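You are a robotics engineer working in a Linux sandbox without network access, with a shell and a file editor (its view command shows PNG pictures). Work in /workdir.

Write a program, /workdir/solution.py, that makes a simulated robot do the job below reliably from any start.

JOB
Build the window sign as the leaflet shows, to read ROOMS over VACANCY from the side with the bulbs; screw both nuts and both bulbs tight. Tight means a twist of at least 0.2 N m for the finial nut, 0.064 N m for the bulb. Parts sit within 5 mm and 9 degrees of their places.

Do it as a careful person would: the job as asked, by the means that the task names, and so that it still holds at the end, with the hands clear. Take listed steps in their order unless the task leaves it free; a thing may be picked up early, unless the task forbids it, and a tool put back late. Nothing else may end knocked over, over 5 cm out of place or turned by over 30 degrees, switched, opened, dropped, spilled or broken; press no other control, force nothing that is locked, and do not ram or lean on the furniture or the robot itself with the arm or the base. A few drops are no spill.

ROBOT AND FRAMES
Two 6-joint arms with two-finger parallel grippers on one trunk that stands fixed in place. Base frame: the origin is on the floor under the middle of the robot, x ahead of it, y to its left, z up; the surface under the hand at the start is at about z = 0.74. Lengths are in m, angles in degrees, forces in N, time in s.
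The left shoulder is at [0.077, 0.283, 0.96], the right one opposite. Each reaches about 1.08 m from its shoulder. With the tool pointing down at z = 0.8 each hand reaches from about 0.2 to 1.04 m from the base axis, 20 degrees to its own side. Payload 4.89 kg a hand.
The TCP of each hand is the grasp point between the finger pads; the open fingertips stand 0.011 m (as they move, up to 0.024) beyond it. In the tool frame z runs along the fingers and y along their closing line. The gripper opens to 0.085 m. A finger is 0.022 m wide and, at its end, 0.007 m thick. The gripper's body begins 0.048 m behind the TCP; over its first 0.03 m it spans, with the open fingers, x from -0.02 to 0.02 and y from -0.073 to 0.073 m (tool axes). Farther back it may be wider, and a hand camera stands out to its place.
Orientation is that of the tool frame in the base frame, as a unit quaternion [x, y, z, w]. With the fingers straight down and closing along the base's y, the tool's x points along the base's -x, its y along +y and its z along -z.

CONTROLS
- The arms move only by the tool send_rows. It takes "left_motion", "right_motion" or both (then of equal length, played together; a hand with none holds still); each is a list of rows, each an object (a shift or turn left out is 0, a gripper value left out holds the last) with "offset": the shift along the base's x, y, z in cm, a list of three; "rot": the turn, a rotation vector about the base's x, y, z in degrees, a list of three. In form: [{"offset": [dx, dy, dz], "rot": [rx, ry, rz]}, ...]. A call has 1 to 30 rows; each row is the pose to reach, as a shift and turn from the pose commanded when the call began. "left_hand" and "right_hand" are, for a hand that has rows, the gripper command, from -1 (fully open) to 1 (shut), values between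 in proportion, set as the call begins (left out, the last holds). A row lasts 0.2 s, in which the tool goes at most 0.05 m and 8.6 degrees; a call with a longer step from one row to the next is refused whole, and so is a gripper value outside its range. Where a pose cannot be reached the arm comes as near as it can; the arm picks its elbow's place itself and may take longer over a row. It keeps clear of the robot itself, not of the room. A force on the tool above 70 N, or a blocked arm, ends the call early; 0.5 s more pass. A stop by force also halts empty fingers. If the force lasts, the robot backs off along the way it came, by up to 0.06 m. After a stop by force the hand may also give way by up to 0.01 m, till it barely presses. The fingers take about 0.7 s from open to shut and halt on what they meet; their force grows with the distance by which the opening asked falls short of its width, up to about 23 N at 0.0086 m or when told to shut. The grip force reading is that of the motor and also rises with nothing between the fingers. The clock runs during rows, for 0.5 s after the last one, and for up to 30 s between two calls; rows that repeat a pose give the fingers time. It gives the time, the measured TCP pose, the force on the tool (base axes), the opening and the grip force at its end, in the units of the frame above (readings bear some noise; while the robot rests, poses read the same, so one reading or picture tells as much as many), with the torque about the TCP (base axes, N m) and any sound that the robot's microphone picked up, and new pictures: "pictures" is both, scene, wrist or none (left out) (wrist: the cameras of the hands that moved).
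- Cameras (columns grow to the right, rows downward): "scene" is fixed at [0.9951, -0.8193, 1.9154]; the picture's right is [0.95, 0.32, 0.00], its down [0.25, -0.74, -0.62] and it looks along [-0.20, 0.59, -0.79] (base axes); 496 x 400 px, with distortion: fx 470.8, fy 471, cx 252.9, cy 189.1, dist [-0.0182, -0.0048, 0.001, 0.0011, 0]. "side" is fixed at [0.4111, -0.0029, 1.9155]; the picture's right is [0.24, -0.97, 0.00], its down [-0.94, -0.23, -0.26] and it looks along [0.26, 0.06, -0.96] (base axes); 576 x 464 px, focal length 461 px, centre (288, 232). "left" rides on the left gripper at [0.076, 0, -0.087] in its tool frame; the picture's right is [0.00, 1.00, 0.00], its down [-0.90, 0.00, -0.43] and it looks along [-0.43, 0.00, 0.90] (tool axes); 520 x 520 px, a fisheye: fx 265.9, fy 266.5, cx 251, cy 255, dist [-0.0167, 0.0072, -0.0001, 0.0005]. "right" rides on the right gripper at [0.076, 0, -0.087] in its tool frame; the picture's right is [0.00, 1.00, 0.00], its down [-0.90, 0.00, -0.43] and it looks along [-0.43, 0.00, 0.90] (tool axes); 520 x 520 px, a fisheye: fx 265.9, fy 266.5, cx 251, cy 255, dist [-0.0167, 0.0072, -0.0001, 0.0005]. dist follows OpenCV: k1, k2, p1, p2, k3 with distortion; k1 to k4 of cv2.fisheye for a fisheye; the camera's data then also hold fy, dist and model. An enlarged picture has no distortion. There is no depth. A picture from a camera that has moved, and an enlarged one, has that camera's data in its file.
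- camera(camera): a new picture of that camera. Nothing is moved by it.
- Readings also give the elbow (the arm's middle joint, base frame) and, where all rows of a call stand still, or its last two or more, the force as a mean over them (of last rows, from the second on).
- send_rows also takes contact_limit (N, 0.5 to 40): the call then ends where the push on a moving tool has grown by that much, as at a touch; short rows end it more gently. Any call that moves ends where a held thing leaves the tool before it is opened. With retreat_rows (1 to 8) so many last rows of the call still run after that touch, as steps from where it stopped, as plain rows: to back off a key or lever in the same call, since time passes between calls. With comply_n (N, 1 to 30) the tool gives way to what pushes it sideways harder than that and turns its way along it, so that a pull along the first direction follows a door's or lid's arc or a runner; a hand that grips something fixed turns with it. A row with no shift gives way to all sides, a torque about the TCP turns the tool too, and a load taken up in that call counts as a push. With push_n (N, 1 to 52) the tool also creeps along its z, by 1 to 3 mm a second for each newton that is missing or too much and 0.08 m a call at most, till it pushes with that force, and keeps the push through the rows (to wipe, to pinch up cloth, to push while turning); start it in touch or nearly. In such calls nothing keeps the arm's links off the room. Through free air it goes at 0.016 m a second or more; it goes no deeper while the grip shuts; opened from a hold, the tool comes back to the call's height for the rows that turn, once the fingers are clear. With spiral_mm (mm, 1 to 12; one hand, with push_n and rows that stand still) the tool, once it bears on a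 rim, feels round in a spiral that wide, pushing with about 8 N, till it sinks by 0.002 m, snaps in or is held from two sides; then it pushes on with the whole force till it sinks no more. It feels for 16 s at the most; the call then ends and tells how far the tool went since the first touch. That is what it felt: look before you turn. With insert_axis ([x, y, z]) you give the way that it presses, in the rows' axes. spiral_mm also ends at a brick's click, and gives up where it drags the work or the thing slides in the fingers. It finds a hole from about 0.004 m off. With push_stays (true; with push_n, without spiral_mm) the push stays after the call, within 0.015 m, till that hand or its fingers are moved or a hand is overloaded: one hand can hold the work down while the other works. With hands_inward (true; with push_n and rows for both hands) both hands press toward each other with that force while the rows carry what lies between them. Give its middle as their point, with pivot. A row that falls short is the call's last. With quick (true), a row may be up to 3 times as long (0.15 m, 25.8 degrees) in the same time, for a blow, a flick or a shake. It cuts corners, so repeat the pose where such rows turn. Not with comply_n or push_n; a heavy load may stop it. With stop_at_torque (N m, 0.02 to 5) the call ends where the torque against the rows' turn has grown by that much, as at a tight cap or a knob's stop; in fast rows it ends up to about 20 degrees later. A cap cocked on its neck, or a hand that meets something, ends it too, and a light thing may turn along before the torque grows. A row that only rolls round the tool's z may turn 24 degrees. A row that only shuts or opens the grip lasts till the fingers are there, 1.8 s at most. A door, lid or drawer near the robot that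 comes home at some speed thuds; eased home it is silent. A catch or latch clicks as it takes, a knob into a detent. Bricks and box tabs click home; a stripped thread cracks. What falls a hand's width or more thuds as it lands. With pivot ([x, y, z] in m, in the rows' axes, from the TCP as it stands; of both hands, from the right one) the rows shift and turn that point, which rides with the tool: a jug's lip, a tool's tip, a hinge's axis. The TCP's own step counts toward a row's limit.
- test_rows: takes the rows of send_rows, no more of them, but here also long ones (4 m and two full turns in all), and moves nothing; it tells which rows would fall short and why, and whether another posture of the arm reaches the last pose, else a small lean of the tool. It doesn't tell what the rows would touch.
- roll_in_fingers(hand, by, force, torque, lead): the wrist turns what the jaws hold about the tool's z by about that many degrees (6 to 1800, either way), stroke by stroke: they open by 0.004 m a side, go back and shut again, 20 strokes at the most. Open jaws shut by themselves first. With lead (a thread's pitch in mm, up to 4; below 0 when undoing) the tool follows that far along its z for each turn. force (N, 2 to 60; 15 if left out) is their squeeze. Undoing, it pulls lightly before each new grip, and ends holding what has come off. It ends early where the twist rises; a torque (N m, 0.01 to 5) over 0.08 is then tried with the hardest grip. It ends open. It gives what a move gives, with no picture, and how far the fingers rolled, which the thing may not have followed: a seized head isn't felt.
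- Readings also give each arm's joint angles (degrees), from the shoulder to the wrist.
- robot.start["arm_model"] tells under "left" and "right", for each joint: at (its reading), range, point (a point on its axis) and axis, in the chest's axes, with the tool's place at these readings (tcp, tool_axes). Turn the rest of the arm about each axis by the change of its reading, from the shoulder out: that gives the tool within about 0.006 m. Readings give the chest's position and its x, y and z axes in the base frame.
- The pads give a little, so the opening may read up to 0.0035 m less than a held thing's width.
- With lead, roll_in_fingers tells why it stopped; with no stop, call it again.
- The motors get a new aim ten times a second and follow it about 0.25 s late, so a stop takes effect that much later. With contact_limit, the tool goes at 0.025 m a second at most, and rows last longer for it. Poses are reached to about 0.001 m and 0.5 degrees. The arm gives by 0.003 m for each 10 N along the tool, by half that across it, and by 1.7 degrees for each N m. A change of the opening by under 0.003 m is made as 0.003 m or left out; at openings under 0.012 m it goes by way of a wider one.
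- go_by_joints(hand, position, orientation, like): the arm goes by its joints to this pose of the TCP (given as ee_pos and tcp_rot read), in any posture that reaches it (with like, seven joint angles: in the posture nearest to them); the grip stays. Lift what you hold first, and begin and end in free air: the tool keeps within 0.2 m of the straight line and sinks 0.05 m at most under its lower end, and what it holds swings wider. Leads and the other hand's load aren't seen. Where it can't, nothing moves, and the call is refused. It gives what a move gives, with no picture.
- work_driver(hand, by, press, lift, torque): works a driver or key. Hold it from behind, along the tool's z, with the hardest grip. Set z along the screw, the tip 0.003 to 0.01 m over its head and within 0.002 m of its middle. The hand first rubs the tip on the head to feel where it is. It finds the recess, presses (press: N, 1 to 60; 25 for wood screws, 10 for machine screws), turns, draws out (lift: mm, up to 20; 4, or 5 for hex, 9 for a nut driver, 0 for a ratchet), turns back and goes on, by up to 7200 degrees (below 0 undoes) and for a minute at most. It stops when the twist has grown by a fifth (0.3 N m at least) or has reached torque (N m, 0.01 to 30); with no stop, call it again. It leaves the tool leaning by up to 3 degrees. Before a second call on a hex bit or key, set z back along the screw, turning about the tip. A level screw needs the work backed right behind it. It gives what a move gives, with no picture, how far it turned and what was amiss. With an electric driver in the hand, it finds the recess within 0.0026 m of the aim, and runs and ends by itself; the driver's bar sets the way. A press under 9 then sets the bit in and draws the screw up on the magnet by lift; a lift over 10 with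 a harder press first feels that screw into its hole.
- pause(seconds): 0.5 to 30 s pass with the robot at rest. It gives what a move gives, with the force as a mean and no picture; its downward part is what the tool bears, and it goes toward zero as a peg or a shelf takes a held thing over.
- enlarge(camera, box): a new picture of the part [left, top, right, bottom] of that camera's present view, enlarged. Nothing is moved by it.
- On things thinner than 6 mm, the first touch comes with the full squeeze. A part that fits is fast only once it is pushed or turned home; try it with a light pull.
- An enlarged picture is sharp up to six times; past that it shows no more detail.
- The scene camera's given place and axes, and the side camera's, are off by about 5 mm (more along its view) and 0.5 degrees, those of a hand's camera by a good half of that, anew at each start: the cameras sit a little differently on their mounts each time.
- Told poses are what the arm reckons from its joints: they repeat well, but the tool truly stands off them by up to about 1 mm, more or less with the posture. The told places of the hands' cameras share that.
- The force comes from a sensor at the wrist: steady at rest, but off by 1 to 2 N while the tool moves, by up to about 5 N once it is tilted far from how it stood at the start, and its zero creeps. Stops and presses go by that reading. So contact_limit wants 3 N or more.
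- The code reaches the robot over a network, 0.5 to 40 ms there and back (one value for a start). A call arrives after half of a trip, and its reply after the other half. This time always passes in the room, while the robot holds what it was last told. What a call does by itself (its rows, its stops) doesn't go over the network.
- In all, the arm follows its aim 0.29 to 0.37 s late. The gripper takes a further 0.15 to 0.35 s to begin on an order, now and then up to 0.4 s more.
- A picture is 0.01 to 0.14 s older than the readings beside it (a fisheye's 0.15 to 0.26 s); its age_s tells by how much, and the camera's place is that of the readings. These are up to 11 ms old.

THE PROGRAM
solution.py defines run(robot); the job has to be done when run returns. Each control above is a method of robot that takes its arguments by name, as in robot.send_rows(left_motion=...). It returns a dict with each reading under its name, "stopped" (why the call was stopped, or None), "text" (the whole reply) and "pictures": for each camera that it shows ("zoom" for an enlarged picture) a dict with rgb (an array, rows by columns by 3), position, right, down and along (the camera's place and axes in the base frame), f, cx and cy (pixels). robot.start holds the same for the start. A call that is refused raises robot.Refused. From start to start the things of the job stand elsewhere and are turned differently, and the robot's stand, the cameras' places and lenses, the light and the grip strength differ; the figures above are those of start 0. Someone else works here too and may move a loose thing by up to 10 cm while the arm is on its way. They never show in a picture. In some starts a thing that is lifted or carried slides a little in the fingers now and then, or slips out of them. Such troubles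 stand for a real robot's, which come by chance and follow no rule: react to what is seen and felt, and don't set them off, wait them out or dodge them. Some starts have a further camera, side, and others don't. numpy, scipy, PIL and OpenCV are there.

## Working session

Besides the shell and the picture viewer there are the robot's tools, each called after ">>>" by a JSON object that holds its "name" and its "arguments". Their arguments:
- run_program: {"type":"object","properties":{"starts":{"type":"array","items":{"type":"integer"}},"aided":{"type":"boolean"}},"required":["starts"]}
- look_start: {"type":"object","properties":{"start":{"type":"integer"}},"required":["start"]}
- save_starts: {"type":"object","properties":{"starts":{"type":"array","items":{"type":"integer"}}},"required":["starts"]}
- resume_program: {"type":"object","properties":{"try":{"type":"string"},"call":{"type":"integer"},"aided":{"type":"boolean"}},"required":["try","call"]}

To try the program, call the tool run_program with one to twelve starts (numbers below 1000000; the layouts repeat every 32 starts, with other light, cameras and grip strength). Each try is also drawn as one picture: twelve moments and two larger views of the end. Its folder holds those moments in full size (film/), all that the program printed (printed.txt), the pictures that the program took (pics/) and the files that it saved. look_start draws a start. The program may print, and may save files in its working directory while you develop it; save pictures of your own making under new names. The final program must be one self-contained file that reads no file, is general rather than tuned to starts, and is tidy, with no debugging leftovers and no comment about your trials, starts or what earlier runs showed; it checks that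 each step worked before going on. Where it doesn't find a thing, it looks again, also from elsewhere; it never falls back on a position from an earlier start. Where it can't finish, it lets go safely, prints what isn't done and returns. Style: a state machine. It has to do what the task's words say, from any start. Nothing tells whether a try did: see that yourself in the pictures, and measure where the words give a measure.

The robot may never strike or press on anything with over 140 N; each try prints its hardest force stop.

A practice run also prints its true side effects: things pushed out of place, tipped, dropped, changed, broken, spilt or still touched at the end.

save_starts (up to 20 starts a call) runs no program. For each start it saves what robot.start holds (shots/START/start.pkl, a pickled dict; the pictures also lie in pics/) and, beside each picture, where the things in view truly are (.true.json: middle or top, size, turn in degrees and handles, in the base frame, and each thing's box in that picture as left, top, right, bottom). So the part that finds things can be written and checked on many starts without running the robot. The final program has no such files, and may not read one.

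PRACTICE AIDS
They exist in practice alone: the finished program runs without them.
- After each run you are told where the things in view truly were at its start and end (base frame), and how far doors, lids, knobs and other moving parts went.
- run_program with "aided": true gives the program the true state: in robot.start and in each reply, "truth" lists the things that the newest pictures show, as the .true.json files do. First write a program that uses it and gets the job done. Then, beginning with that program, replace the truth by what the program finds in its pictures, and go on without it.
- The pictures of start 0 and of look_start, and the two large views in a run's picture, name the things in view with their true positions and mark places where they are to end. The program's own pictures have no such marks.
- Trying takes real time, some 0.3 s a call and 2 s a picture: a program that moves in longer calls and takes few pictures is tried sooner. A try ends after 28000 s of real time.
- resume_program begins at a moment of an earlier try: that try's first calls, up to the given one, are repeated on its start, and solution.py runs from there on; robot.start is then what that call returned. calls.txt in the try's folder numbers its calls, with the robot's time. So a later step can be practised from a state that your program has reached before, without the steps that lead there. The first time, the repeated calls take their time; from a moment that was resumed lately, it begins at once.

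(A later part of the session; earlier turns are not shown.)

```bash
cd /workdir && wc -l src/*.py && cat build.py && cat ed.py && ls runs 2>/dev/null | tail -5; ls
```

```text
   145 src/a_geometry.py
   243 src/b_shapes.py
   248 src/c_fit.py
   266 src/d_search.py
   142 src/e_motion.py
    92 src/f_space.py
   156 src/g_plan.py
   902 src/h_job.py
  2194 total
"""build.py final | dev [folder call] [-h 'halt expr'] [-x experiment.py]"""
import sys,glob,re
src=''.join(open(f).read() for f in sorted(glob.glob('/workdir/src/*.py')))
a=sys.argv[1:]
def opt(k):
    if k in a: i=a.index(k);v=a[i+1];del a[i:i+2];return v
h,x=opt('-h'),opt('-x')
if a[0]=='final':
    src=''.join(l for l in src.splitlines(True) if 'dbg(' not in l and 'dbg_state(' not in l and '# dev' not in l)
else:
    src+=open('/workdir/dev/wrap.py').read()+f"\nRESUME={(a[1],int(a[2])) if len(a)>1 else None}\nHALT={'lambda job,state:'+h if h else None}\nEXPERIMENT=None\n"+(open(x).read() if x else '')
compile(src,'solution.py','exec');open('/workdir/solution.py','w').write(src)
import re
def sub(f,a,b,n=1):
    f='/workdir/'+f;s=open(f).read();assert s.count(a)>=1,(f,a);assert n==0 or s.count(a)==n,(s.count(a),a);open(f,'w').write(s.replace(a,b))
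def block(f,start,end,new):
    "replace from the text start up to (not including) the text end"
    f='/workdir/'+f;s=open(f).read();assert s.count(start)==1,(s.count(start),start);i=s.index(start);j=s.index(end,i+len(start)) if end else len(s);open(f,'w').write(s[:i]+new+s[j:])
A,B,C,D,M,S,P,J=['src/'+n+'.py' for n in('a_geometry','b_shapes','c_fit','d_search','e_motion','f_space','g_plan','h_job')]
W='dev/wrap.py'
025_start41
025_start42
025_start43
025_start44
025_start45
build.py
dev
dv.py
ed.py
lg.py
pics
runs
sheet.py
shots
sm.py
solution.py
src
start0
tr.py
zp.py
zs.py
```

```bash
cd /workdir && cat src/a_geometry.py src/b_shapes.py
```

```text
"""Build the ROOMS / VACANCY window sign in the order of its leaflet.

Lengths are in millimetres and angles in degrees; poses are 4 x 4 matrices in the base frame.
Every thing is located by fitting a model of its edges to pictures of the hand cameras.
"""
import collections
import functools
import itertools

import cv2
import numpy as np
from scipy import ndimage
from scipy.spatial import cKDTree
from scipy.spatial.distance import cdist
from scipy.spatial.transform import Rotation

TABLE = 740.0
X, Y, Z = np.eye(3)


# ---------------------------------------------------------------- geometry

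def turn(vector):
    return Rotation.from_rotvec(np.asarray(vector, float), degrees=True).as_matrix()


def turn_of(matrix):
    return Rotation.from_matrix(matrix[:3, :3]).as_rotvec(degrees=True)


def frame(at=(0, 0, 0), rot=None):
    pose = np.eye(4)
    pose[:3, 3] = at
    if rot is not None:
        pose[:3, :3] = rot
    return pose


def shifted(pose, by):
    return frame(pose[:3, 3] + by, pose[:3, :3])


def inverse(pose):
    return frame(-pose[:3, :3].T @ pose[:3, 3], pose[:3, :3].T)


def carry(pose, points):
    return np.asarray(points, float) @ pose[:3, :3].T + pose[:3, 3]


def length(vectors):
    return np.linalg.norm(vectors, axis=-1)


def unit(vectors):
    return vectors / np.maximum(length(vectors), 1e-9)[..., None]


def dot(a, b):
    return np.einsum('...i,...i->...', a, b)


def angle(a, b):
    return np.degrees(np.arccos(np.clip(dot(unit(a), unit(b)), -1, 1)))


def heading(vector):
    return np.degrees(np.arctan2(vector[1], vector[0]))


def swing(a, b):
    """The rotation vector of the shortest turn that takes direction a to direction b."""
    return unit(np.cross(a, b)) * angle(a, b)


def grid(*axes):
    return np.stack(np.meshgrid(*axes, indexing='ij'), -1).reshape(-1, len(axes)).astype(float)


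class Solids:
    """Boxes and cylinders, one a row: middle (3), half sizes (3), round (1), axes (9)."""

    def __init__(self, rows):
        self.rows = np.asarray(rows, float).reshape(-1, 16)
        self.middle, self.half = self.rows[:, :3], self.rows[:, 3:6]
        self.round, self.axes = self.rows[:, 6] > 0, self.rows[:, 7:].reshape(-1, 3, 3)

    @staticmethod
    def row(low, high, is_round=False):
        low, high = np.minimum(low, high), np.maximum(low, high)
        return np.r_[(low + high) / 2, (high - low) / 2, is_round, np.eye(3).ravel()]

    @staticmethod
    def join(many):
        return Solids(np.vstack([np.zeros((0, 16))] + [one.rows for one in many]))

    def moved(self, pose):
        axes = (pose[:3, :3] @ self.axes).reshape(-1, 9)
        return Solids(np.c_[carry(pose, self.middle), self.half, self.round, axes])

    def grown(self, by):
        return Solids(np.c_[self.middle, np.maximum(self.half + by, 0.01), self.rows[:, 6:]])

    def corners(self):
        """Points that span the solids: eight a box and sixteen a cylinder."""
        square = grid((-1, 1), (-1, 1), (-1, 1))
        ring = np.array([(np.cos(k * np.pi / 4), np.sin(k * np.pi / 4), z) for k in range(8) for z in (-1, 1)])
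        return np.vstack([middle + ((ring if is_round else square) * half) @ axes.T for middle, half, is_round, axes
                          in zip(self.middle, self.half, self.round, self.axes)])

    def local(self, points):
        return (points[None] - self.middle[:, None]) @ self.axes

    def gaps(self, points):
        """Signed distances, solids by points."""
        local = self.local(points)
        over = np.abs(local) - self.half[:, None]
        over[self.round, :, 0] = length(local[self.round, :, :2]) - self.half[self.round, :1]
        over[self.round, :, 1] = -1e6
        return length(np.maximum(over, 0)) + np.minimum(over.max(-1), 0)

    def near(self, point, within):
        return Solids(self.rows[self.gaps(np.asarray(point, float)[None])[:, 0] < within])

    def distance(self, points):
        return self.gaps(points).min(0) if len(self.rows) else np.full(len(points), 1e6)

    def hide(self, points, eye):
        """Which points have a solid between them and the eye."""
        if not len(self.rows) or not len(points):
            return np.zeros(len(points), bool)
        start = self.local(eye[None])
        way = self.local(points) - start + 1e-9
        one, two = (-self.half[:, None] - start) / way, (self.half[:, None] - start) / way
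        enter, leave = np.minimum(one, two), np.maximum(one, two)
        flat_start, flat_way = start[self.round, :, :2], way[self.round, :, :2]
        a, b = dot(flat_way, flat_way), (flat_start * flat_way).sum(-1)
        square = b * b - a * (dot(flat_start, flat_start) - self.half[self.round, :1] ** 2)
        root = np.sign(square) * np.sqrt(np.abs(square))
        enter[self.round, :, 0], leave[self.round, :, 0] = (-b - root) / a, (-b + root) / a
        enter, leave = enter.max(-1), leave.min(-1)
        return ((enter < leave) & (enter < 1) & (leave > 0)).any(0)


# ---------------------------------------------------------------- models of the things

class Shape:
    """A rigid model: solids, edges, turned surfaces and coloured spots of its skin."""

    def __init__(self, colour):
        self.colour = colour
        self.blocks, self.lines, self.turned, self.spots = [], [], [], []

    def line(self, points, one, two, radius=0.0, weight=1.0):
        """An edge through the points, between faces with these normals, rounded by the radius."""
        along = unit(np.gradient(points, axis=0))
        columns = [points, along, one + 0 * points, two + 0 * points, np.tile([radius, weight], (len(points), 1))]
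        self.lines.append(np.hstack(columns))

    def straight(self, start, end, one, two=None, radius=0.0, weight=1.0):
        start, end = np.asarray(start, float), np.asarray(end, float)
        count = max(int(length(end - start)), 4)
        share = (np.arange(count)[:, None] + 1) / (count + 1)
        self.line(start + share * (end - start), one, one if two is None else two, radius, weight)

    def box(self, low, high, radius=0.0, weight=1.0, paint=True):
        low, high = np.array(low, float), np.array(high, float)
        self.blocks.append(Solids.row(low, high))
        middle, half = (low + high) / 2, (high - low) / 2 - radius
        for axis in range(3):
            along, first, second = np.roll(np.eye(3), -axis, 0)
            for one, two in itertools.product((first, -first), (second, -second)):
                centre = middle + (one + two) * half
                if weight:
                    self.straight(centre - along * half, centre + along * half, one, two, radius, weight)
            steps = [np.linspace(-1, 1, 2 * int(size / 8) + 3)[1::2] for size in 2 * half]
            for side in (-1, 1):
                steps[axis] = [side]
                self.paint(middle + grid(*steps) * (half + radius), along * side, self.colour if paint else None)

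    def paint(self, points, normals, colour):
        self.spots.append((points, normals + 0 * points, colour))

    def opening(self, x, y, z, weight=1.0):
        """The rim of a rectangular hollow in a top face."""
        corners = [(x[0], y[0], z), (x[1], y[0], z), (x[1], y[1], z), (x[0], y[1], z)]
        for start, end in zip(corners, corners[1:] + corners[:1]):
            self.straight(start, end, Z, weight=weight)

    @staticmethod
    def spokes(radius, spacing=1.0):
        turns = np.linspace(0, 2 * np.pi, max(int(2 * np.pi * radius / spacing), 6), endpoint=False)
        return np.c_[np.cos(turns), np.sin(turns), 0 * turns]

    def hole(self, centre, radius, normal=Z, weight=2.0):
        self.line(np.array(centre, float) + radius * self.spokes(radius, 0.5), normal, normal, weight=weight)

    def lathe(self, profile, at=(0, 0), rims=(), colour=None, weight=1.0):
        """A turned body from its (radius, height) profile, bottom up; rims lists its sharp corners."""
        profile, foot = np.array(profile, float), np.r_[at, 0.0]
        steps = np.diff(profile, axis=0)
        normals = np.vstack([(0, -1), unit(np.c_[steps[:, 1], -steps[:, 0]]), (0, 1)])
        for (radius, height), step, normal in zip(profile, steps, normals[1:]):
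            if step[1] > 0:
                count = max(int(length(step) / 0.7), 2)
                along = (radius, height) + (np.arange(count)[:, None] + 0.5) / count * step
                self.turned.append(np.c_[along, np.tile(np.r_[normal, unit(step), at, weight], (count, 1))])
                slices = int(abs(step[0]) / 2) + 1
                for k in range(slices):
                    (r0, z0), (r1, z1) = (radius, height) + np.array([[k], [k + 1]]) / slices * step
                    inner = min(r0, r1)
                    self.blocks.append(Solids.row(foot + (-inner, -inner, z0), foot + (inner, inner, z1), True))
            count = int(length(step) / 5) + 1
            for r, z in (radius, height) + (np.arange(count)[:, None] + 0.5) / count * step:
                out = self.spokes(r, 5)
                self.paint(foot + r * out + z * Z, normal[0] * out + normal[1] * Z, colour or self.colour)
        for index in rims:
            (radius, height), below, above = profile[index], normals[index], normals[index + 1]
            out = self.spokes(radius, 0.7)
            self.line(foot + radius * out + height * Z, below[0] * out + below[1] * Z,
                      above[0] * out + above[1] * Z, weight=weight)

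    def finish(self):
        self.solids = Solids(self.blocks)
        self.edges = np.vstack(self.lines)
        self.sides = np.vstack([np.zeros((0, 9))] + self.turned)
        self.skin = np.vstack([points for points, _, _ in self.spots])
        self.skin_normals = np.vstack([normals for _, normals, _ in self.spots])
        self.skin_colours = np.concatenate([[str(colour)] * len(points) for points, _, colour in self.spots])
        self.hull = np.vstack([self.edges[::4, :3], self.skin])
        low, high = self.hull.min(0), self.hull.max(0)
        self.middle, self.radius = (low + high) / 2, length(high - low) / 2
        return self

    def outline(self, eye):
        """The edges as seen from the eye: points, directions, weights and outward normals on the silhouette."""
        points, along, one, two = (self.edges[:, k:k + 3] for k in (0, 3, 6, 9))
        radius, weight = self.edges[:, 12], self.edges[:, 13]
        sight, inner = unit(eye - points), self.solids.grown(-0.4)
        shows_one, shows_two = dot(one, sight) > 0.03, dot(two, sight) > 0.03
        limb = shows_one != shows_two
        across = unit(np.cross(along, sight))
        across *= np.sign(dot(across, one + two))[:, None]
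        points = points + radius[:, None] * np.where(limb[:, None], across, unit(one + two))
        weight = weight * np.where(limb | (dot(one, two) > 0.999), 1.0, 0.3 * (dot(one, two) < 0.9))
        seen = shows_one | shows_two
        seen[seen] = ~inner.hide((points + 0.4 * radius[:, None] * (one + two))[seen], eye)
        parts = [(points[seen], along[seen], weight[seen], (across * limb[:, None])[seen])]
        r, z, nr, nz, tr, tz, cx, cy, weight = self.sides.T
        cosine = (r - nz * (eye[2] - z) / nr) / np.maximum(np.hypot(eye[0] - cx, eye[1] - cy), 1e-6)
        for side in (-1, 1):
            bearing = np.arctan2(eye[1] - cy, eye[0] - cx) + side * np.arccos(np.clip(cosine, -1, 1))
            c, s = np.cos(bearing), np.sin(bearing)
            points = np.c_[cx + r * c, cy + r * s, z]
            seen = (np.abs(cosine) < 0.97) & ~inner.hide(points, eye)
            parts.append((points[seen], np.c_[tr * c, tr * s, tz][seen], weight[seen], np.c_[nr * c, nr * s, nz][seen]))
        return [np.concatenate(column) for column in zip(*parts)]


FOOT_TOP, POCKET_TOP, SOCKET_TOP, POST_TOP = 28.0, 37.3, 42.0, 126.0
END, POST_Y, SOCKET_Y, POCKET_PITCH = 182.0, 20.0, -32.0, 45.0
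TILE_HEIGHT, PILLAR_HEIGHT, RAIL_HEIGHT = 64.0, 66.0, 20.0


def foot_shape():
    shape = Shape('dark')
    shape.box((-204.8, -54.8, 0.8), (204.8, 54.8, FOOT_TOP), radius=4.0, weight=0.4)
    shape.box((-160.9, POST_Y - 11.9, FOOT_TOP - 5), (160.9, POST_Y + 11.9, POCKET_TOP), weight=0.3)
    for x in POCKET_PITCH * np.arange(-3, 4):
        shape.opening((x - 20.6, x + 20.6), (POST_Y - 6.6, POST_Y + 6.6), POCKET_TOP, 0.5)
    for x in (-END, END):
        shape.lathe([(10.9, FOOT_TOP), (10.9, SOCKET_TOP - 0.6), (10.3, SOCKET_TOP)], (x, SOCKET_Y), (1,), 'brass')
        shape.hole((x, SOCKET_Y, SOCKET_TOP), 6.45)
        shape.lathe([(3.9, FOOT_TOP), (3.9, POST_TOP - 1.5), (2.95, POST_TOP)], (x, POST_Y), (1, 2), 'brass')
    return shape.finish()


def tile_shape():
    shape = Shape('cream')
    shape.box((-20, -6, 0), (20, 6, TILE_HEIGHT), radius=1.5)
    return shape.finish()


def bulb_shape():
    shape = Shape('orange')
    shape.lathe([(5.8, 0), (5.8, 14.8)], rims=(0,), colour='steel', weight=0.4)
    shape.lathe([(6.4, 14.8), (12.5, 21.4), (12.5, 39.4), (10.4, 45.4), (4, 49.4)], rims=(1, 3, 4))
    return shape.finish()


def nut_shape():
    shape = Shape('brass')
    shape.lathe([(13.45, 0), (13.45, 13.8), (12.65, 14.7), (10.05, 14.7), (8.7, 20), (1.9, 28.6)], rims=(0, 1, 3, 5))
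    return shape.finish()


def pillar_shape():
    shape = Shape('brown')
    shape.lathe([(9.85, 0), (10.45, 0.6), (10.45, PILLAR_HEIGHT - 0.6), (9.85, PILLAR_HEIGHT)], rims=(1, 2))
    for z in (5.9, PILLAR_HEIGHT - 7.3):
        shape.lathe([(11.45, z), (11.45, z + 1.4)], rims=(0, 1), colour='brass')
    shape.hole((0, 0, PILLAR_HEIGHT), 4.6)
    shape.hole((0, 0, 0), 4.6, -Z)
    return shape.finish()


def rail_shape():
    shape = Shape('brown')
    shape.box((-199.9, -16, 0), (199.9, 16, RAIL_HEIGHT))
    shape.opening((-90.7, 90.7), (-4.6, 4.6), RAIL_HEIGHT)
    for x in (-END, END):
        shape.hole((x, 0, RAIL_HEIGHT), 4.8)
        shape.hole((x, 0, 0), 4.8, -Z)
    return shape.finish()


def board_shape():
    shape = Shape('green')
    arc = np.linspace(0, np.pi, 17)
    corners = [(-89.4, 0), (89.4, 0)] + list(zip(89.4 * np.cos(arc), 54.6 + 21.45 * np.sin(arc)))
    corners = [np.array([x, 0, z]) for x, z in corners]
    for before, start, end in zip(np.roll(corners, 1, 0), corners, np.roll(corners, -1, 0)):
        outward = unit(np.cross(Y, end - start))
        shape.straight(start - 3.4 * Y, start + 3.4 * Y, outward, unit(np.cross(Y, start - before)), 0.55, 4.0)
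        for face in (-Y, Y):
            shape.straight(start + 3.4 * face, end + 3.4 * face, face, outward, 0.55)
    for x, height in ((90, 54.6), (70, 68), (35, 74.4)):
        shape.box((-x, -4, 0), (x, 4, height), weight=0)
    return shape.finish()


def block_shape(half_long, half_wide, pockets=(), holes=()):
    """A wooden holder."""
    shape = Shape('wood')
    shape.box((-half_long, -half_wide, 0), (half_long, half_wide, 16))
    for x, along, across in pockets:
        shape.opening((x - along, x + along), (-across, across), 16, 0.5)
    for x in holes:
        shape.hole((x, 0, 16), 7, weight=0.5)
    return shape.finish()


def leaflet_shape():
    """A leaning sheet on its easel, told by its darkest drawings."""
    shape = Shape('ink')
    sheet = frame((0, 0, 5), turn(-30 * X))
    corners = list(carry(sheet, [(-210, 0, 0), (210, 0, 0), (210, 0, 297), (-210, 0, 297)]))
    facing = -sheet[:3, 1]
    for start, end in zip(corners, corners[1:] + corners[:1]):
        shape.straight(start, end, facing)
    for x, z, colour in (((80, 190), (32, 52), 'ink'), ((-40, 40), (24, 32), 'ink'), ((-170, -95), (198, 204), 'ink'),
                         ((80, 190), (2, 18), 'paper'), ((80, 190), (64, 74), 'paper'), ((-160, -110), (225, 255), 'paper'),
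                         ((20, 200), (272, 290), 'paper')):
        shape.paint(carry(sheet, grid(np.arange(*x, 6.0), [0], np.arange(*z, 6.0))), facing, colour)
    shape.paint(carry(sheet, grid(np.arange(-210, 211, 15.0), [0], np.linspace(0, 297, 21))), facing, None)
    shape.paint(grid([-210, 210], np.arange(0, 200, 15.0), np.arange(0, 60, 15.0)), facing, None)
    shape.blocks = list(Solids(Solids.row((-210, 0.5, 0), (210, 120, 297))).moved(sheet).rows)
    return shape.finish()


SHAPES = {'foot': foot_shape(), 'tile': tile_shape(), 'bulb': bulb_shape(), 'nut': nut_shape(),
          'pillar': pillar_shape(), 'rail': rail_shape(), 'board': board_shape(), 'leaflet': leaflet_shape(),
          'rack': block_shape(104.5, 25, [(x, 23, 7.5) for x in (-76, -25.3, 25.3, 76)]),
          'stand': block_shape(99.7, 25, [(0, 91.9, 5.5)]), 'holder': block_shape(54.8, 20, holes=(-30, 30))}


def tip_reach(width):
    """How far the fingertips stand beyond the TCP at this opening."""
    return np.sqrt(57.1 ** 2 - (width / 2 - 5.4) ** 2) - 32.4


@functools.cache
def hand_solids(width):
    """Fingers, links, body, camera and wrist in the tool frame; the first two are the pads."""
    tip, gap = tip_reach(width), width / 2
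    sided = [((-11, gap, tip - 37.5), (11, gap + 7, tip)),
             ((-8, gap + 7, tip - 40), (8, gap + 14.5, tip - 6.5)),
             ((-16, gap + 0.5, tip - 56), (16, gap + 30, tip - 37.5)),
             ((-19.5, min(gap, 10), -96), (19.5, 66 + width / 12, tip - 56 - (85 - width) / 6)),
             ((-19.5, gap + 0.5, -70), (19.5, gap + 42 - width / 7, tip - 50))]
    rows = [Solids.row(np.multiply(low, (1, side, 1)), np.multiply(high, (1, side, 1)))
            for low, high in sided for side in (-1, 1)]
    rows += [Solids.row((-19, -41, -105), (19, 41, -48)), Solids.row((-55, -14, -121), (-30, 14, -82)),
             Solids.row((-41, -41, -312), (41, 41, -100), True), Solids.row((35, -15, -124), (98, 15, -81))]
    return Solids(rows)
```

```bash
cd /workdir && cat src/c_fit.py src/d_search.py
```

```text
# ---------------------------------------------------------------- pictures and edge fitting

CAMERA_LEAN = 25.5
CAMERA = frame((76.5, 0, -87), turn(-CAMERA_LEAN * Y) @ turn(90 * Z))

# Ranges of log(red / green), log(blue / green) and log(brightness), each counted from the grey of the table.
COLOURS = {'cream': [((-0.015, -0.26, -0.6), (0.085, -0.05, 2)), ((-0.06, -0.06, 0.24), (0.04, -0.012, 2)),
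                     ((0.4, -0.3, -1.5), (2, 0.3, 0.3))],
           'red': [((0.3, -0.3, -2), (2, 0.3, 0.3))],
           'dark': [((-0.22, -0.25, -4), (-0.025, 0.1, -0.5))],
           'green': [((-0.9, -0.5, -2), (-0.11, -0.08, 0.3))],
           'brown': [((0.15, -0.45, -2), (0.5, 0.1, -0.1))],
           'wood': [((0.13, -0.52, -1.2), (0.27, -0.27, 0.4))],
           'brass': [((0.1, -2.5, -2.5), (0.42, -0.52, -0.35))],
           'orange': [((0.15, -2.5, -0.6), (0.42, -0.55, 0.5))],
           'steel': [((-0.08, -0.06, -2), (0.04, 0.2, -0.5))],
           'ink': [((-1, -1, -4), (1, 1, -0.6))],
           'paper': [((-0.04, -0.06, -0.45), (0.04, 0.06, 2))]}


class Lens:
    """What is known of a hand camera: its place on the tool and the tint that it gives to the table."""

    def __init__(self):
        self.mount, self.cast = CAMERA, np.zeros(2)

    def learn_cast(self, views):
        tints = np.vstack([view.tints[::4, ::4].reshape(-1, 3) for view in views])
        tints = tints[tints[:, 2] > np.median(tints[:, 2]), :2]
        self.cast = np.median(tints, 0)
        for within in (0.1, 0.05, 0.03):
            self.cast = np.median(tints[length(tints - self.cast) < within], 0)


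class View:
    """An enlarged picture of a hand camera, which is a pinhole picture."""

    def __init__(self, picture, lens, width):
        self.rgb, self.lens, self.masks = np.asarray(picture['rgb']), lens, {}
        self.focal, self.centre = picture['f'], np.array([picture['cx'], picture['cy']]) - 0.5
        axes = Rotation.from_matrix(np.c_[picture['right'], picture['down'], picture['along']]).as_matrix()
        self.tool = frame(np.array(picture['position']) * 1000, axes) @ inverse(CAMERA)
        self.hand = Solids(hand_solids(round(width)).rows[:-1]).moved(self.tool).grown(1.0)
        red, green, blue = self.rgb.astype(np.float32).transpose(2, 0, 1)
        tones = np.dstack([(red + green + blue) / 3, 1.5 * (red - green), 1.5 * (blue - green)])
        self.tones = cv2.GaussianBlur(tones, (0, 0), 0.7)
        self.size = np.array(self.rgb.shape[1::-1])
        self.grain = 0.7 * np.median(length(self.tones[::4, 2:] - self.tones[::4, :-2])) + 0.2

    @property
    def pose(self):
        return self.tool @ self.lens.mount

    @property
    def eye(self):
        return self.pose[:3, 3]

    def tints(self):
        red, green, blue = np.log(cv2.GaussianBlur(self.rgb.astype(np.float32), (0, 0), 1.0) + 4).transpose(2, 0, 1)
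        return np.dstack([red - green, blue - green, (red + green + blue) / 3])

    def grey(self):
        """The tints of the table in this picture; the usual exposure stands in where it shows little table."""
        tints = self.tints[::4, ::4].reshape(-1, 3)
        table = tints[(length(tints[:, :2] - self.lens.cast) < 0.025) & (tints[:, 2] > 4.6), 2]
        return np.r_[self.lens.cast, np.median(np.r_[table, np.full(300, 5.15)])]

    def edge_field(self):
        """The direction of the edge at each pixel as a doubled angle, fading where there is none."""
        dx, dy = (cv2.Sobel(self.tones, -1, *order, scale=0.25 / self.grain) for order in ((1, 0), (0, 1)))
        xx, yy, xy = dot(dx, dx), dot(dy, dy), dot(dx, dy)
        field = np.dstack([xx - yy, 2 * xy]) / (xx + yy + 40)[..., None]
        return cv2.GaussianBlur(field.astype(np.float32), (0, 0), 0.8)

    def shows(self, colour, pixels):
        if colour not in self.masks:
            ranges = [cv2.inRange(self.tints, low + self.grey, high + self.grey) for low, high in COLOURS[colour]]
            self.masks[colour] = np.max(ranges, 0)
        return self.sample(self.masks[colour], pixels) / 255

    def depth(self, points):
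        return (points - self.eye) @ self.pose[:3, 2]

    def project(self, points):
        local = carry(inverse(self.pose), points)
        return local[..., :2] / np.maximum(local[..., 2:], 1.0) * self.focal + self.centre

    def inside(self, pixels, margin=3):
        return ((pixels >= margin) & (pixels < self.size - 1 - margin)).all(-1)

    def sees(self, points, others=None, margin=3):
        seen = self.inside(self.project(points), margin)
        cover = self.hand if others is None else Solids.join([self.hand, others])
        seen[seen] = ~cover.hide(points[seen], self.eye)
        return seen

    def scale(self, point):
        """Pixels to a millimetre at this point."""
        return self.focal / max(self.depth(point), 20.0)

    @staticmethod
    def sample(image, pixels):
        flat = np.clip(pixels, -1, 4000).astype(np.float32).reshape(-1, 2)
        padded = np.pad(flat, ((0, 256 - len(flat) % 256), (0, 0))).reshape(-1, 256, 2)
        values = cv2.remap(image, padded, None, cv2.INTER_LINEAR, borderMode=cv2.BORDER_REPLICATE)
        return values.reshape((-1,) + image.shape[2:])[:len(flat)].reshape(pixels.shape[:-1] + image.shape[2:])

    def find_edges(self, pixels, normals, reach):
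        """The offset along each normal of the best step in tone, and that step's size over the grain."""
        steps = np.arange(-int(reach) - 2, int(reach) + 3, 1.0)
        sideways = np.array([-1.5, 0, 1.5])[:, None, None, None] * (normals[:, ::-1] * (1, -1))[:, None]
        profile = self.sample(self.tones, pixels[:, None] + steps[:, None] * normals[:, None] + sideways).mean(0)
        slope = length(profile[:, 2:] - profile[:, :-2]) / self.grain
        before, here, after = slope[:, :-2], slope[:, 1:-1], slope[:, 2:]
        merit = np.sqrt(here) * np.exp(-0.7 * (steps[2:-2] / reach) ** 2) * (here >= before) * (here >= after)
        pick = np.arange(len(pixels)), merit.argmax(1)
        bend = np.minimum(before[pick] - 2 * here[pick] + after[pick], -1e-6)
        offset = steps[2:-2][pick[1]] + np.clip(0.5 * (before[pick] - after[pick]) / bend, -0.5, 0.5)
        return offset, here[pick] * (merit[pick] > 0)


class Trace:
    """Where the edges of a model lie in one picture, against where its pose puts them."""

    def __init__(self, shape, pose, view, others, reach, most=500):
        points, along, weight, outward = shape.outline(carry(inverse(pose), view.eye))
        scale = view.scale(carry(pose, shape.middle))
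        points, along = carry(pose, points), along @ pose[:3, :3].T
        keep = np.flatnonzero(view.inside(view.project(points)))
        keep = keep[::max(int(2.5 / scale), len(keep) // most + 1)]
        keep = keep[view.sees(points[keep], others)]
        self.view, self.points, self.weight = view, points[keep], weight[keep]
        self.limb = length(outward[keep]) > 0
        self.pixels = view.project(self.points)
        self.normals = unit(view.project(self.points + 0.1 * along[keep]) - self.pixels)[:, ::-1] * (1, -1)
        self.normals[dot(view.project(self.points + outward[keep] @ pose[:3, :3].T) - self.pixels, self.normals) < 0] *= -1
        self.reach = max(reach * scale, 2.5)
        self.offset, contrast = view.find_edges(self.pixels, self.normals, self.reach)
        self.found = np.clip((contrast - 2.0) / 2.0, 0, 1)
        self.pull = np.stack([dot(view.project(self.points + 0.1 * axis) - self.pixels, self.normals) / 0.1
                              for axis in (X, Y, Z)], -1)
        self.slack = max(1.2, 0.3 * scale)

    def motion(self, about):
        """Pixels along each normal for a shift (mm) and a turn (degrees) of the model about a point."""
        return np.c_[self.pull, np.radians(np.cross(self.points - about, self.pull))]

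    def trust(self, misfit):
        return self.weight * self.found / (1 + (misfit / (0.25 * self.reach)) ** 2) ** 2 / (4 * self.slack ** 2)

    def agreement(self):
        """The weight of the edges that lie where they should, and of all."""
        weight = self.weight * np.where(self.limb, 1.0, 0.5)
        return np.array([(weight * self.found * (np.abs(self.offset) < self.slack)).sum(), weight.sum()])


def solve_step(rows, traces, stiffness, drift):
    """One robust least-squares step against the traces, with springs toward the first guess."""
    step = np.zeros(len(drift))
    for strictness in (0.1, 0.4, 1, 1, 1):
        matrix, target = stiffness.copy(), -stiffness @ drift
        for motion, trace in zip(rows, traces):
            trust = trace.trust((trace.offset - motion @ step) * strictness)
            matrix += motion.T @ (trust[:, None] * motion)
            target += motion.T @ (trust * trace.offset)
        step = np.linalg.solve(matrix, target)
    return step


def nudged(pose, step, about):
    return frame(about + step[:3]) @ frame(rot=turn(step[3:])) @ frame(-about) @ pose


RESTING = (30, 30, 0.2, 0.02, 0.02, 30)
FREE = (10, 10, 10, 10, 10, 10)


def fit(shape, guess, views, others=None, give=RESTING, reaches=(3, 2, 1.2, 0.7, 0.5), axes=np.eye(3)):
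    """The pose whose edges match the views best, and the share of edges that match.

    give is how far the pose is expected to be off the guess, as shifts along and turns about the axes.
    """
    basis = np.kron(np.eye(2), axes)
    stiffness = basis @ np.diag(np.array(give, float) ** -2) @ basis.T
    pose = guess
    for reach in reaches:
        middle = carry(pose, shape.middle)
        traces = [Trace(shape, pose, view, others, reach) for view in views]
        drift = np.r_[middle - carry(guess, shape.middle), turn_of(pose @ inverse(guess))]
        pose = nudged(pose, solve_step([trace.motion(middle) for trace in traces], traces, stiffness, drift), middle)
    return pose, match(shape, pose, views, others)


def match(shape, pose, views, others=None):
    good, total = sum((Trace(shape, pose, view, others, 0.5).agreement() for view in views), np.zeros(2))
    return good / (total + 3)


def scan(shape, guess, views, others, shifts, turns):
    """The pose, of those that are shifted and turned about the thing's middle so, whose outline lies best."""
    middle, best = carry(guess, shape.middle), (-np.inf, guess)
    for vector in turns:
        pose, score, total = nudged(guess, np.r_[0, 0, 0, vector], middle), np.zeros(len(shifts)), 3.0
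        for view in views:
            trace = Trace(shape, pose, view, others, 0.5, 120)
            pixels, normals = view.project(trace.points + shifts[:, None]), trace.normals
            doubled = np.c_[normals[:, 0] ** 2 - normals[:, 1] ** 2, 2 * normals.prod(1)]
            within, beyond = (view.shows(shape.colour, pixels + side * normals) for side in (-3, 3))
            score += (dot(view.sample(view.edge_field, pixels), doubled) + 0.5 * (within - beyond) * trace.limb) @ trace.weight
            total += trace.weight.sum()
        best = max(best, (score.max() / total, shifted(pose, shifts[score.argmax()])), key=lambda one: one[0])
    return best[1]


def level_shifts(reach, pitch=1.5):
    span = pitch * np.arange(-int(reach / pitch), int(reach / pitch) + 1)
    return grid(span, span, [0])


def tumble(shape, guess, views, others):
    """Like fit, for a thing that may be tilted any way and a good bit off the guess."""
    span, tilts = np.arange(-9, 9.1, 1.5), min(np.degrees(5 / shape.radius), 6) * np.arange(-4, 5)
    pose = scan(shape, guess, views, others, grid(span, span, span), grid(tilts, tilts, [0]))
    pose = scan(shape, pose, views, others, grid(span, span, span) / 3, np.outer(tilts / 2, Z))
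    return fit(shape, pose, views, others, FREE, (2.5, 1.5, 1, 0.7, 0.5))


def fit_mount(foot, lens, views, others):
    """Set the camera's true place on its hand from views of the foot from all round; gives the foot's pose."""
    shape, stiffness = SHAPES['foot'], np.diag(np.array([30, 30, 0.05, 0.01, 0.01, 10, 3, 3, 3, 0.4, 0.4, 0.4]) ** -2.0)
    for reach in (12, 2.5, 2, 1.5, 1, 0.7, 0.5, 0.5):
        traces = []
        for view in views:
            seen = scan(shape, foot, [view], others, level_shifts(reach), np.outer((-0.6, 0, 0.6), Z)) if reach > 3 else foot
            trace = Trace(shape, seen, view, others, min(reach, 2.5))
            trace.offset += dot(trace.pixels - view.project(carry(foot @ inverse(seen), trace.points)), trace.normals)
            traces.append(trace)
        rows = [np.c_[trace.motion(foot[:3, 3]), -trace.motion(view.eye) @ np.kron(np.eye(2), view.tool[:3, :3])]
                for trace, view in zip(traces, views)]
        drift = np.r_[np.zeros(6), lens.mount[:3, 3] - CAMERA[:3, 3], turn_of(lens.mount @ inverse(CAMERA))]
        step = solve_step(rows, traces, stiffness, drift)
        foot, lens.mount = nudged(foot, step[:6], foot[:3, 3]), nudged(lens.mount, step[6:], lens.mount[:3, 3])
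    return foot


# ---------------------------------------------------------------- finding things

HOLDERS = ('rack', 'stand', 'holder')


class Thing:
    """Something on the table or, once it has a seat, on the foot."""

    def __init__(self, kind, pose):
        self.kind, self.shape, self.pose = kind, SHAPES[kind], pose
        self.letter, self.seat, self.home, self.setbacks = None, None, None, 0

    @property
    def solids(self):
        return self.shape.solids.moved(self.pose)

    @property
    def hull(self):
        return carry(self.pose, self.shape.hull)

    @property
    def middle(self):
        return carry(self.pose, self.shape.middle)


def solids_of(things):
    return Solids.join([thing.solids for thing in things])


def resting(kind, rotation=(0, 0, 0), height=0.0):
    """The pose of a thing that is turned so and has its middle over the origin and its lowest point at a height."""
    shape, pose = SHAPES[kind], frame(rot=turn(rotation))
    middle = carry(pose, shape.middle)
    return shifted(pose, (-middle[0], -middle[1], TABLE + height - carry(pose, shape.hull)[:, 2].min()))


# How each kind is looked for: as it is laid out, and then also as it may have fallen.
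LAID_OUT = {kind: [resting(kind)] for kind in SHAPES}
LAID_OUT.update(tile=[resting('tile'), resting('tile', height=6)], board=[resting('board', height=8)],
                bulb=[resting('bulb', 92 * X)])
SIDES = {'tile': (0 * X, 90 * X, 90 * Y), 'pillar': (0 * X, 90 * X), 'bulb': (92 * X,), 'nut': (0 * X, 90 * X, 128 * X),
         'rail': (0 * X, 90 * X, 180 * X), 'board': (0 * X, 90 * X)}
PERCHES = {'tile': (92,), 'pillar': (), 'bulb': (), 'nut': (114,), 'rail': (94, 113), 'board': (114,)}
FALLEN = {kind: [resting(kind, side, height) for side in sides for height in (0, 16, FOOT_TOP) + PERCHES[kind]]
          for kind, sides in SIDES.items()}


def tilt_of(pose):
    return angle(pose[:3, 2], Z)


def rests_of(kind):
    """Every way in which a part can be put down on the table, the most upright first."""
    sides = {tuple(sign * side + 0) for side in SIDES[kind] for sign in (1, -1)}
    return [resting(kind, side) for side in sorted(sides, key=lambda side: (length(side), side))]


class Votes:
    """For level layers over a patch of the table, the share of the views that show a colour at each spot."""

    def __init__(self, views, low, high, pitch):
        self.views, self.pitch, self.layers = views, pitch, {}
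        xs, ys = (np.arange(a, b, pitch) for a, b in zip(low, high))
        self.spots = grid(xs, ys, [0]).reshape(len(xs), len(ys), 3)

    def layer(self, colour, height):
        if (colour, height) not in self.layers:
            shown, seen = np.zeros((2,) + self.spots.shape[:2], np.float32)
            for view in self.views:
                pixels = view.project(self.spots + height * Z)
                inside = view.inside(pixels)
                seen += inside
                shown[inside] += view.shows(colour, pixels[inside])
            self.layers[colour, height] = shown / (seen + 0.5)
        return self.layers[colour, height]

    def mean(self, colour, points):
        """The mean vote at the points, for each shift of them over the patch."""
        cells, spacing = np.round(points[:, :2] / self.pitch).astype(int), 2.5 * self.pitch
        heights, size, total = np.round(points[:, 2] / spacing) * spacing, np.abs(cells).max(), 0
        for height in np.unique(heights):
            kernel = np.zeros((2 * size + 1, 2 * size + 1), np.float32)
            np.add.at(kernel, tuple(cells[heights == height].T + size), 1 / len(points))
            total = total + cv2.filter2D(self.layer(colour, height), -1, kernel, borderType=cv2.BORDER_CONSTANT)
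        return total

    def score(self, shape, pose):
        """High where the thing's colours are seen on it and its main colour is not seen beside it."""
        skin, normals = carry(pose, shape.skin), shape.skin_normals @ pose[:3, :3].T
        colours = [colour for colour in np.unique(shape.skin_colours) if colour in COLOURS]
        weights = [0.4 if colour in ('brass', 'steel') and colour != shape.colour else 1.0 for colour in colours]
        on = [self.mean(colour, skin[(shape.skin_colours == colour) & (normals[:, 2] > -0.5)]) for colour in colours]
        beside = (skin + 9 * normals)[(shape.skin_colours == shape.colour) & (np.abs(normals[:, 2]) < 0.45)]
        return np.average(on, 0, weights) - (0.7 * self.mean(shape.colour, beside) if len(beside) else 0)

    def proposals(self, shape, rest, yaws):
        """Likely poses of a thing that rests so, with their scores."""
        turned = [frame(rot=turn(yaw * Z)) @ rest for yaw in yaws]
        best, which = np.full(self.spots.shape[:2], -1.0), np.zeros(self.spots.shape[:2], int)
        for index, pose in enumerate(turned):
            score = self.score(shape, pose)
            best, which = np.maximum(score, best), np.where(score > best, index, which)
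        peaks = np.argwhere((best == ndimage.maximum_filter(best, 7)) & (best > 0.08))
        return [(best[i, j], shifted(turned[which[i, j]], self.spots[i, j])) for i, j in peaks]


def colour_share(shape, pose, views, others):
    """How much of the skin that the views should show has the thing's main colour."""
    main = shape.skin_colours == shape.colour
    skin, normals = carry(pose, shape.skin[main]), shape.skin_normals[main] @ pose[:3, :3].T
    shown = []
    for view in views:
        facing = skin[dot(normals, unit(view.eye - skin)) > 0.3]
        facing = facing[::len(facing) // 150 + 1]
        shown.append(view.shows(shape.colour, view.project(facing[view.sees(facing, others)])))
    return np.concatenate(shown).sum() / (sum(map(len, shown)) + 3)


def overlaps(thing, others):
    """Whether the thing would cut into other things; a part may stand in a wooden holder, and a tile in a pocket."""
    for other in others:
        near = length(thing.middle - other.middle) < thing.shape.radius + other.shape.radius
        if near and (thing.kind in HOLDERS) == (other.kind in HOLDERS):
            pairs, depth = ((thing, other), (other, thing)), 8 if (thing.kind, other.kind) == ('tile', 'foot') else 2.5
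            if any(one.solids.distance(np.vstack([two.hull, two.solids.middle])).min() < -depth for one, two in pairs):
                return True
    return False


def yaw_steps(shape, rest, spacing):
    """Yaws that move the thing's rim by about the spacing; a single one for a round thing that stands."""
    if len(shape.sides) and not shape.sides[:, 6].any() and abs(rest[2, 2]) > 0.99:
        return np.zeros(1)
    radius = length(carry(rest, shape.hull)[:, :2]).max()
    return np.linspace(0, 360, int(2 * np.pi * radius / spacing) + 1, endpoint=False)


def confirm(kind, guess, views, known, askew=False):
    """The thing fitted from a rough guess, and how well the views bear it out (0 to 1)."""
    thing = Thing(kind, guess)
    shape, others = thing.shape, solids_of(known).near(thing.middle, thing.shape.radius + 250)
    probes = thing.hull[::len(thing.hull) // 40 + 1]
    merit = [view.sees(probes, others).mean() * view.scale(thing.middle) ** 0.5 for view in views]
    views = [views[index] for index in np.argsort(merit)[::-1][:5] if merit[index] > 0.15]
    if not views:
        return thing, 0.0
    yaws = yaw_steps(shape, shifted(guess, -thing.middle), 2.5)
    yaws = (yaws + 180) % 360 - 180
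    turns = yaws[np.argsort(np.abs(yaws))[:9 if kind != 'bulb' else None], None] * Z
    thing.pose = scan(shape, guess, views, others, level_shifts(12 if shape.radius > 60 else 7.5), turns)
    thing.pose, agreement = (tumble(shape, thing.pose, views[:3], others) if askew else
                             fit(shape, thing.pose, views, others, reaches=(2.5, 1.5, 1, 0.7)))
    return thing, agreement * min(colour_share(shape, thing.pose, views, others) / 0.5, 1.0)


def table_top(views):
    """The near and the far corner of the part of the table on which things can stand."""
    votes = Votes(views, (300, -900), (1400, 900), 6.0)
    patches, _ = ndimage.label(votes.layer('paper', TABLE) > 0.6)
    spots = votes.spots[patches == np.bincount(patches[patches > 0], minlength=1).argmax(), :2]
    return np.percentile(spots, 0.3, 0) + (-20, 40), np.percentile(spots, 99.7, 0) - (50, 40)


def find(kind, count, views, known, rests, low, high, askew=False):
    """The things of a kind that the views bear out best between two corners, up to a count, beside the known ones."""
    shape = SHAPES[kind]
    votes = Votes(views, low - shape.radius, high + shape.radius, 6.0 if shape.radius > 60 else 3.0)
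    proposals = [(score, Thing(kind, pose)) for rest in rests
                 for score, pose in votes.proposals(shape, rest, yaw_steps(shape, rest, 2.5 * votes.pitch))]
    guesses = (thing.pose for _, thing in sorted(proposals, key=lambda proposal: -proposal[0])
               if ((low < thing.middle[:2]) & (thing.middle[:2] < high)).all() and not overlaps(thing, known))
    trials = [confirm(kind, guess, views, known) for guess in itertools.islice(guesses, 2 * count + 3 + len(rests))]
    trials.sort(key=lambda trial: -trial[1])
    if askew:
        trials += [confirm(kind, thing.pose, views, known, True) for thing, quality in trials[:3] if 0.1 < quality < 0.7]
    found = []
    for thing, quality in sorted(trials, key=lambda trial: -trial[1]):
        if quality > (0.35 if kind == 'foot' else 0.5) and len(found) < count and not overlaps(thing, known + found):
            dbg('  found', kind, thing.middle, turn_of(thing.pose), quality)
            found.append(thing)
    if len(found) < count: dbg('  short of', kind, [(t.middle.round(), round(q, 2)) for t, q in trials])
    return found


def is_gone(thing, views, others):
    """Whether the views show the thing's place, and not the thing in it."""
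    probes = thing.hull[::len(thing.hull) // 40 + 1]
    views = [view for view in views if view.sees(probes, others).mean() > 0.6]
    return bool(views) and fit(thing.shape, thing.pose, views, others, (3, 3, 0.5, 1, 1, 3), (3, 2, 1))[1] < 0.35


# ---------------------------------------------------------------- reading

def arc(start, end):
    turns = np.radians(np.linspace(start, end, 24))
    return np.c_[12 * np.cos(turns), 15.4 * np.sin(turns)]


def lettering(*strokes):
    """A tile's face with these strokes on it, at four pixels to the millimetre."""
    face = np.zeros((4 * 64, 4 * 64), np.float32)
    cv2.polylines(face, [np.int32(4 * (np.array(stroke) + 32)) for stroke in strokes], False, 1, 23)
    return face


LETTERS = {'V': lettering([(-11.5, 15), (0, -15.5), (11.5, 15)]),
           'A': lettering([(-11.5, -15.5), (0, 15), (11.5, -15.5)], [(-8, -6.5), (8, -6.5)]),
           'C': lettering(arc(38, 322)),
           'N': lettering([(-11, -15.5), (-11, 15), (11, -15.5), (11, 15)]),
           'Y': lettering([(-11.5, 15), (0, -1), (11.5, 15)], [(0, -1), (0, -15.5)]),
           'O': lettering(arc(0, 360))}


def spun(pose, shape, vector):
    """The pose after a turn of the thing about its own middle and axes."""
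    return pose @ frame(shape.middle) @ frame(rot=turn(vector)) @ frame(-shape.middle)


def face_evidence(pose, spots, colour, views, others):
    """For spots on the two faces of a flat thing: each sighting's spot, line of sight, worth and colour."""
    sightings = [np.zeros((0, 8))]
    for view, side in itertools.product(views, (-1, 1)):
        face, eye = spots * (1, side, 1), carry(inverse(pose), view.eye)
        facing = side * unit(eye - face.mean(0))[1]
        if facing > 0.12:
            face = face[view.sees(carry(pose, face), others)]
            worth = min(facing * view.scale(pose[:3, 3]), 1.0) * facing / len(spots)
            shown = view.shows(colour, view.project(carry(pose, face)))
            sightings.append(np.c_[face, face - eye, np.full(len(face), worth), shown])
    sightings = np.vstack(sightings)
    return sightings[:, :3], sightings[:, 3:6], sightings[:, 6], sightings[:, 7]


def read_tile(tile, views, others, letters):
    """Turn the tile's pose so that its letter is in front and upright; gives the letter, or None if in doubt."""
    spots = grid(np.arange(-18, 19), [7.7], np.arange(11, 54))
    spots, sights, worth, red = face_evidence(tile.pose, spots, 'red', views, others)
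    raised = spots + np.array([0, 0.8, 1.6])[:, None, None] * sights / np.abs(sights[:, 1:2])
    readings = []
    for doubt, vector in enumerate((0 * Z, 180 * Z, 180 * Y, 180 * X)):
        local = (raised - tile.shape.middle) @ turn(vector)
        for letter in sorted(letters):
            drawn = View.sample(LETTERS[letter], 4 * (local[..., ::2] + 32)).max(0) * (local[0, :, 1] < 0)
            error = worth @ np.abs(drawn - red)
            readings.append((error + 0.02 * doubt * (worth @ drawn + 1e-3), letter, vector, drawn))
    error, letter, vector, drawn = min(readings, key=lambda reading: reading[0])
    lead = min([(other - error) / (worth @ np.abs(drawn - rival) + 0.005)
                for other, name, _, rival in readings if name != letter], default=1.0)
    dbg('  read', letter, vector, lead, error / (worth @ drawn + 1e-6))
    if lead < 0.35 or error > 0.8 * worth @ drawn:
        letter, vector = None, min(readings[:2 * len(letters)], key=lambda reading: reading[0])[2]
    tile.pose = spun(tile.pose, tile.shape, vector)
    return letter


def read_board(board, views, others):
    """Turn the board's pose so that its lettering is in front; tells whether a face was seen well enough."""
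    spots = grid(np.arange(-75, 76, 2), [4.5], np.arange(22, 49, 2))
    spots, _, worth, pale = face_evidence(board.pose, spots, 'cream', views, others)
    votes = worth * np.sign(spots[:, 1]) * (0.15 - pale)
    if votes.sum() < 0:
        board.pose = spun(board.pose, board.shape, 180 * Z)
    dbg('  board side', votes.sum(), worth.sum())
    return abs(votes.sum()) > 0.02
```

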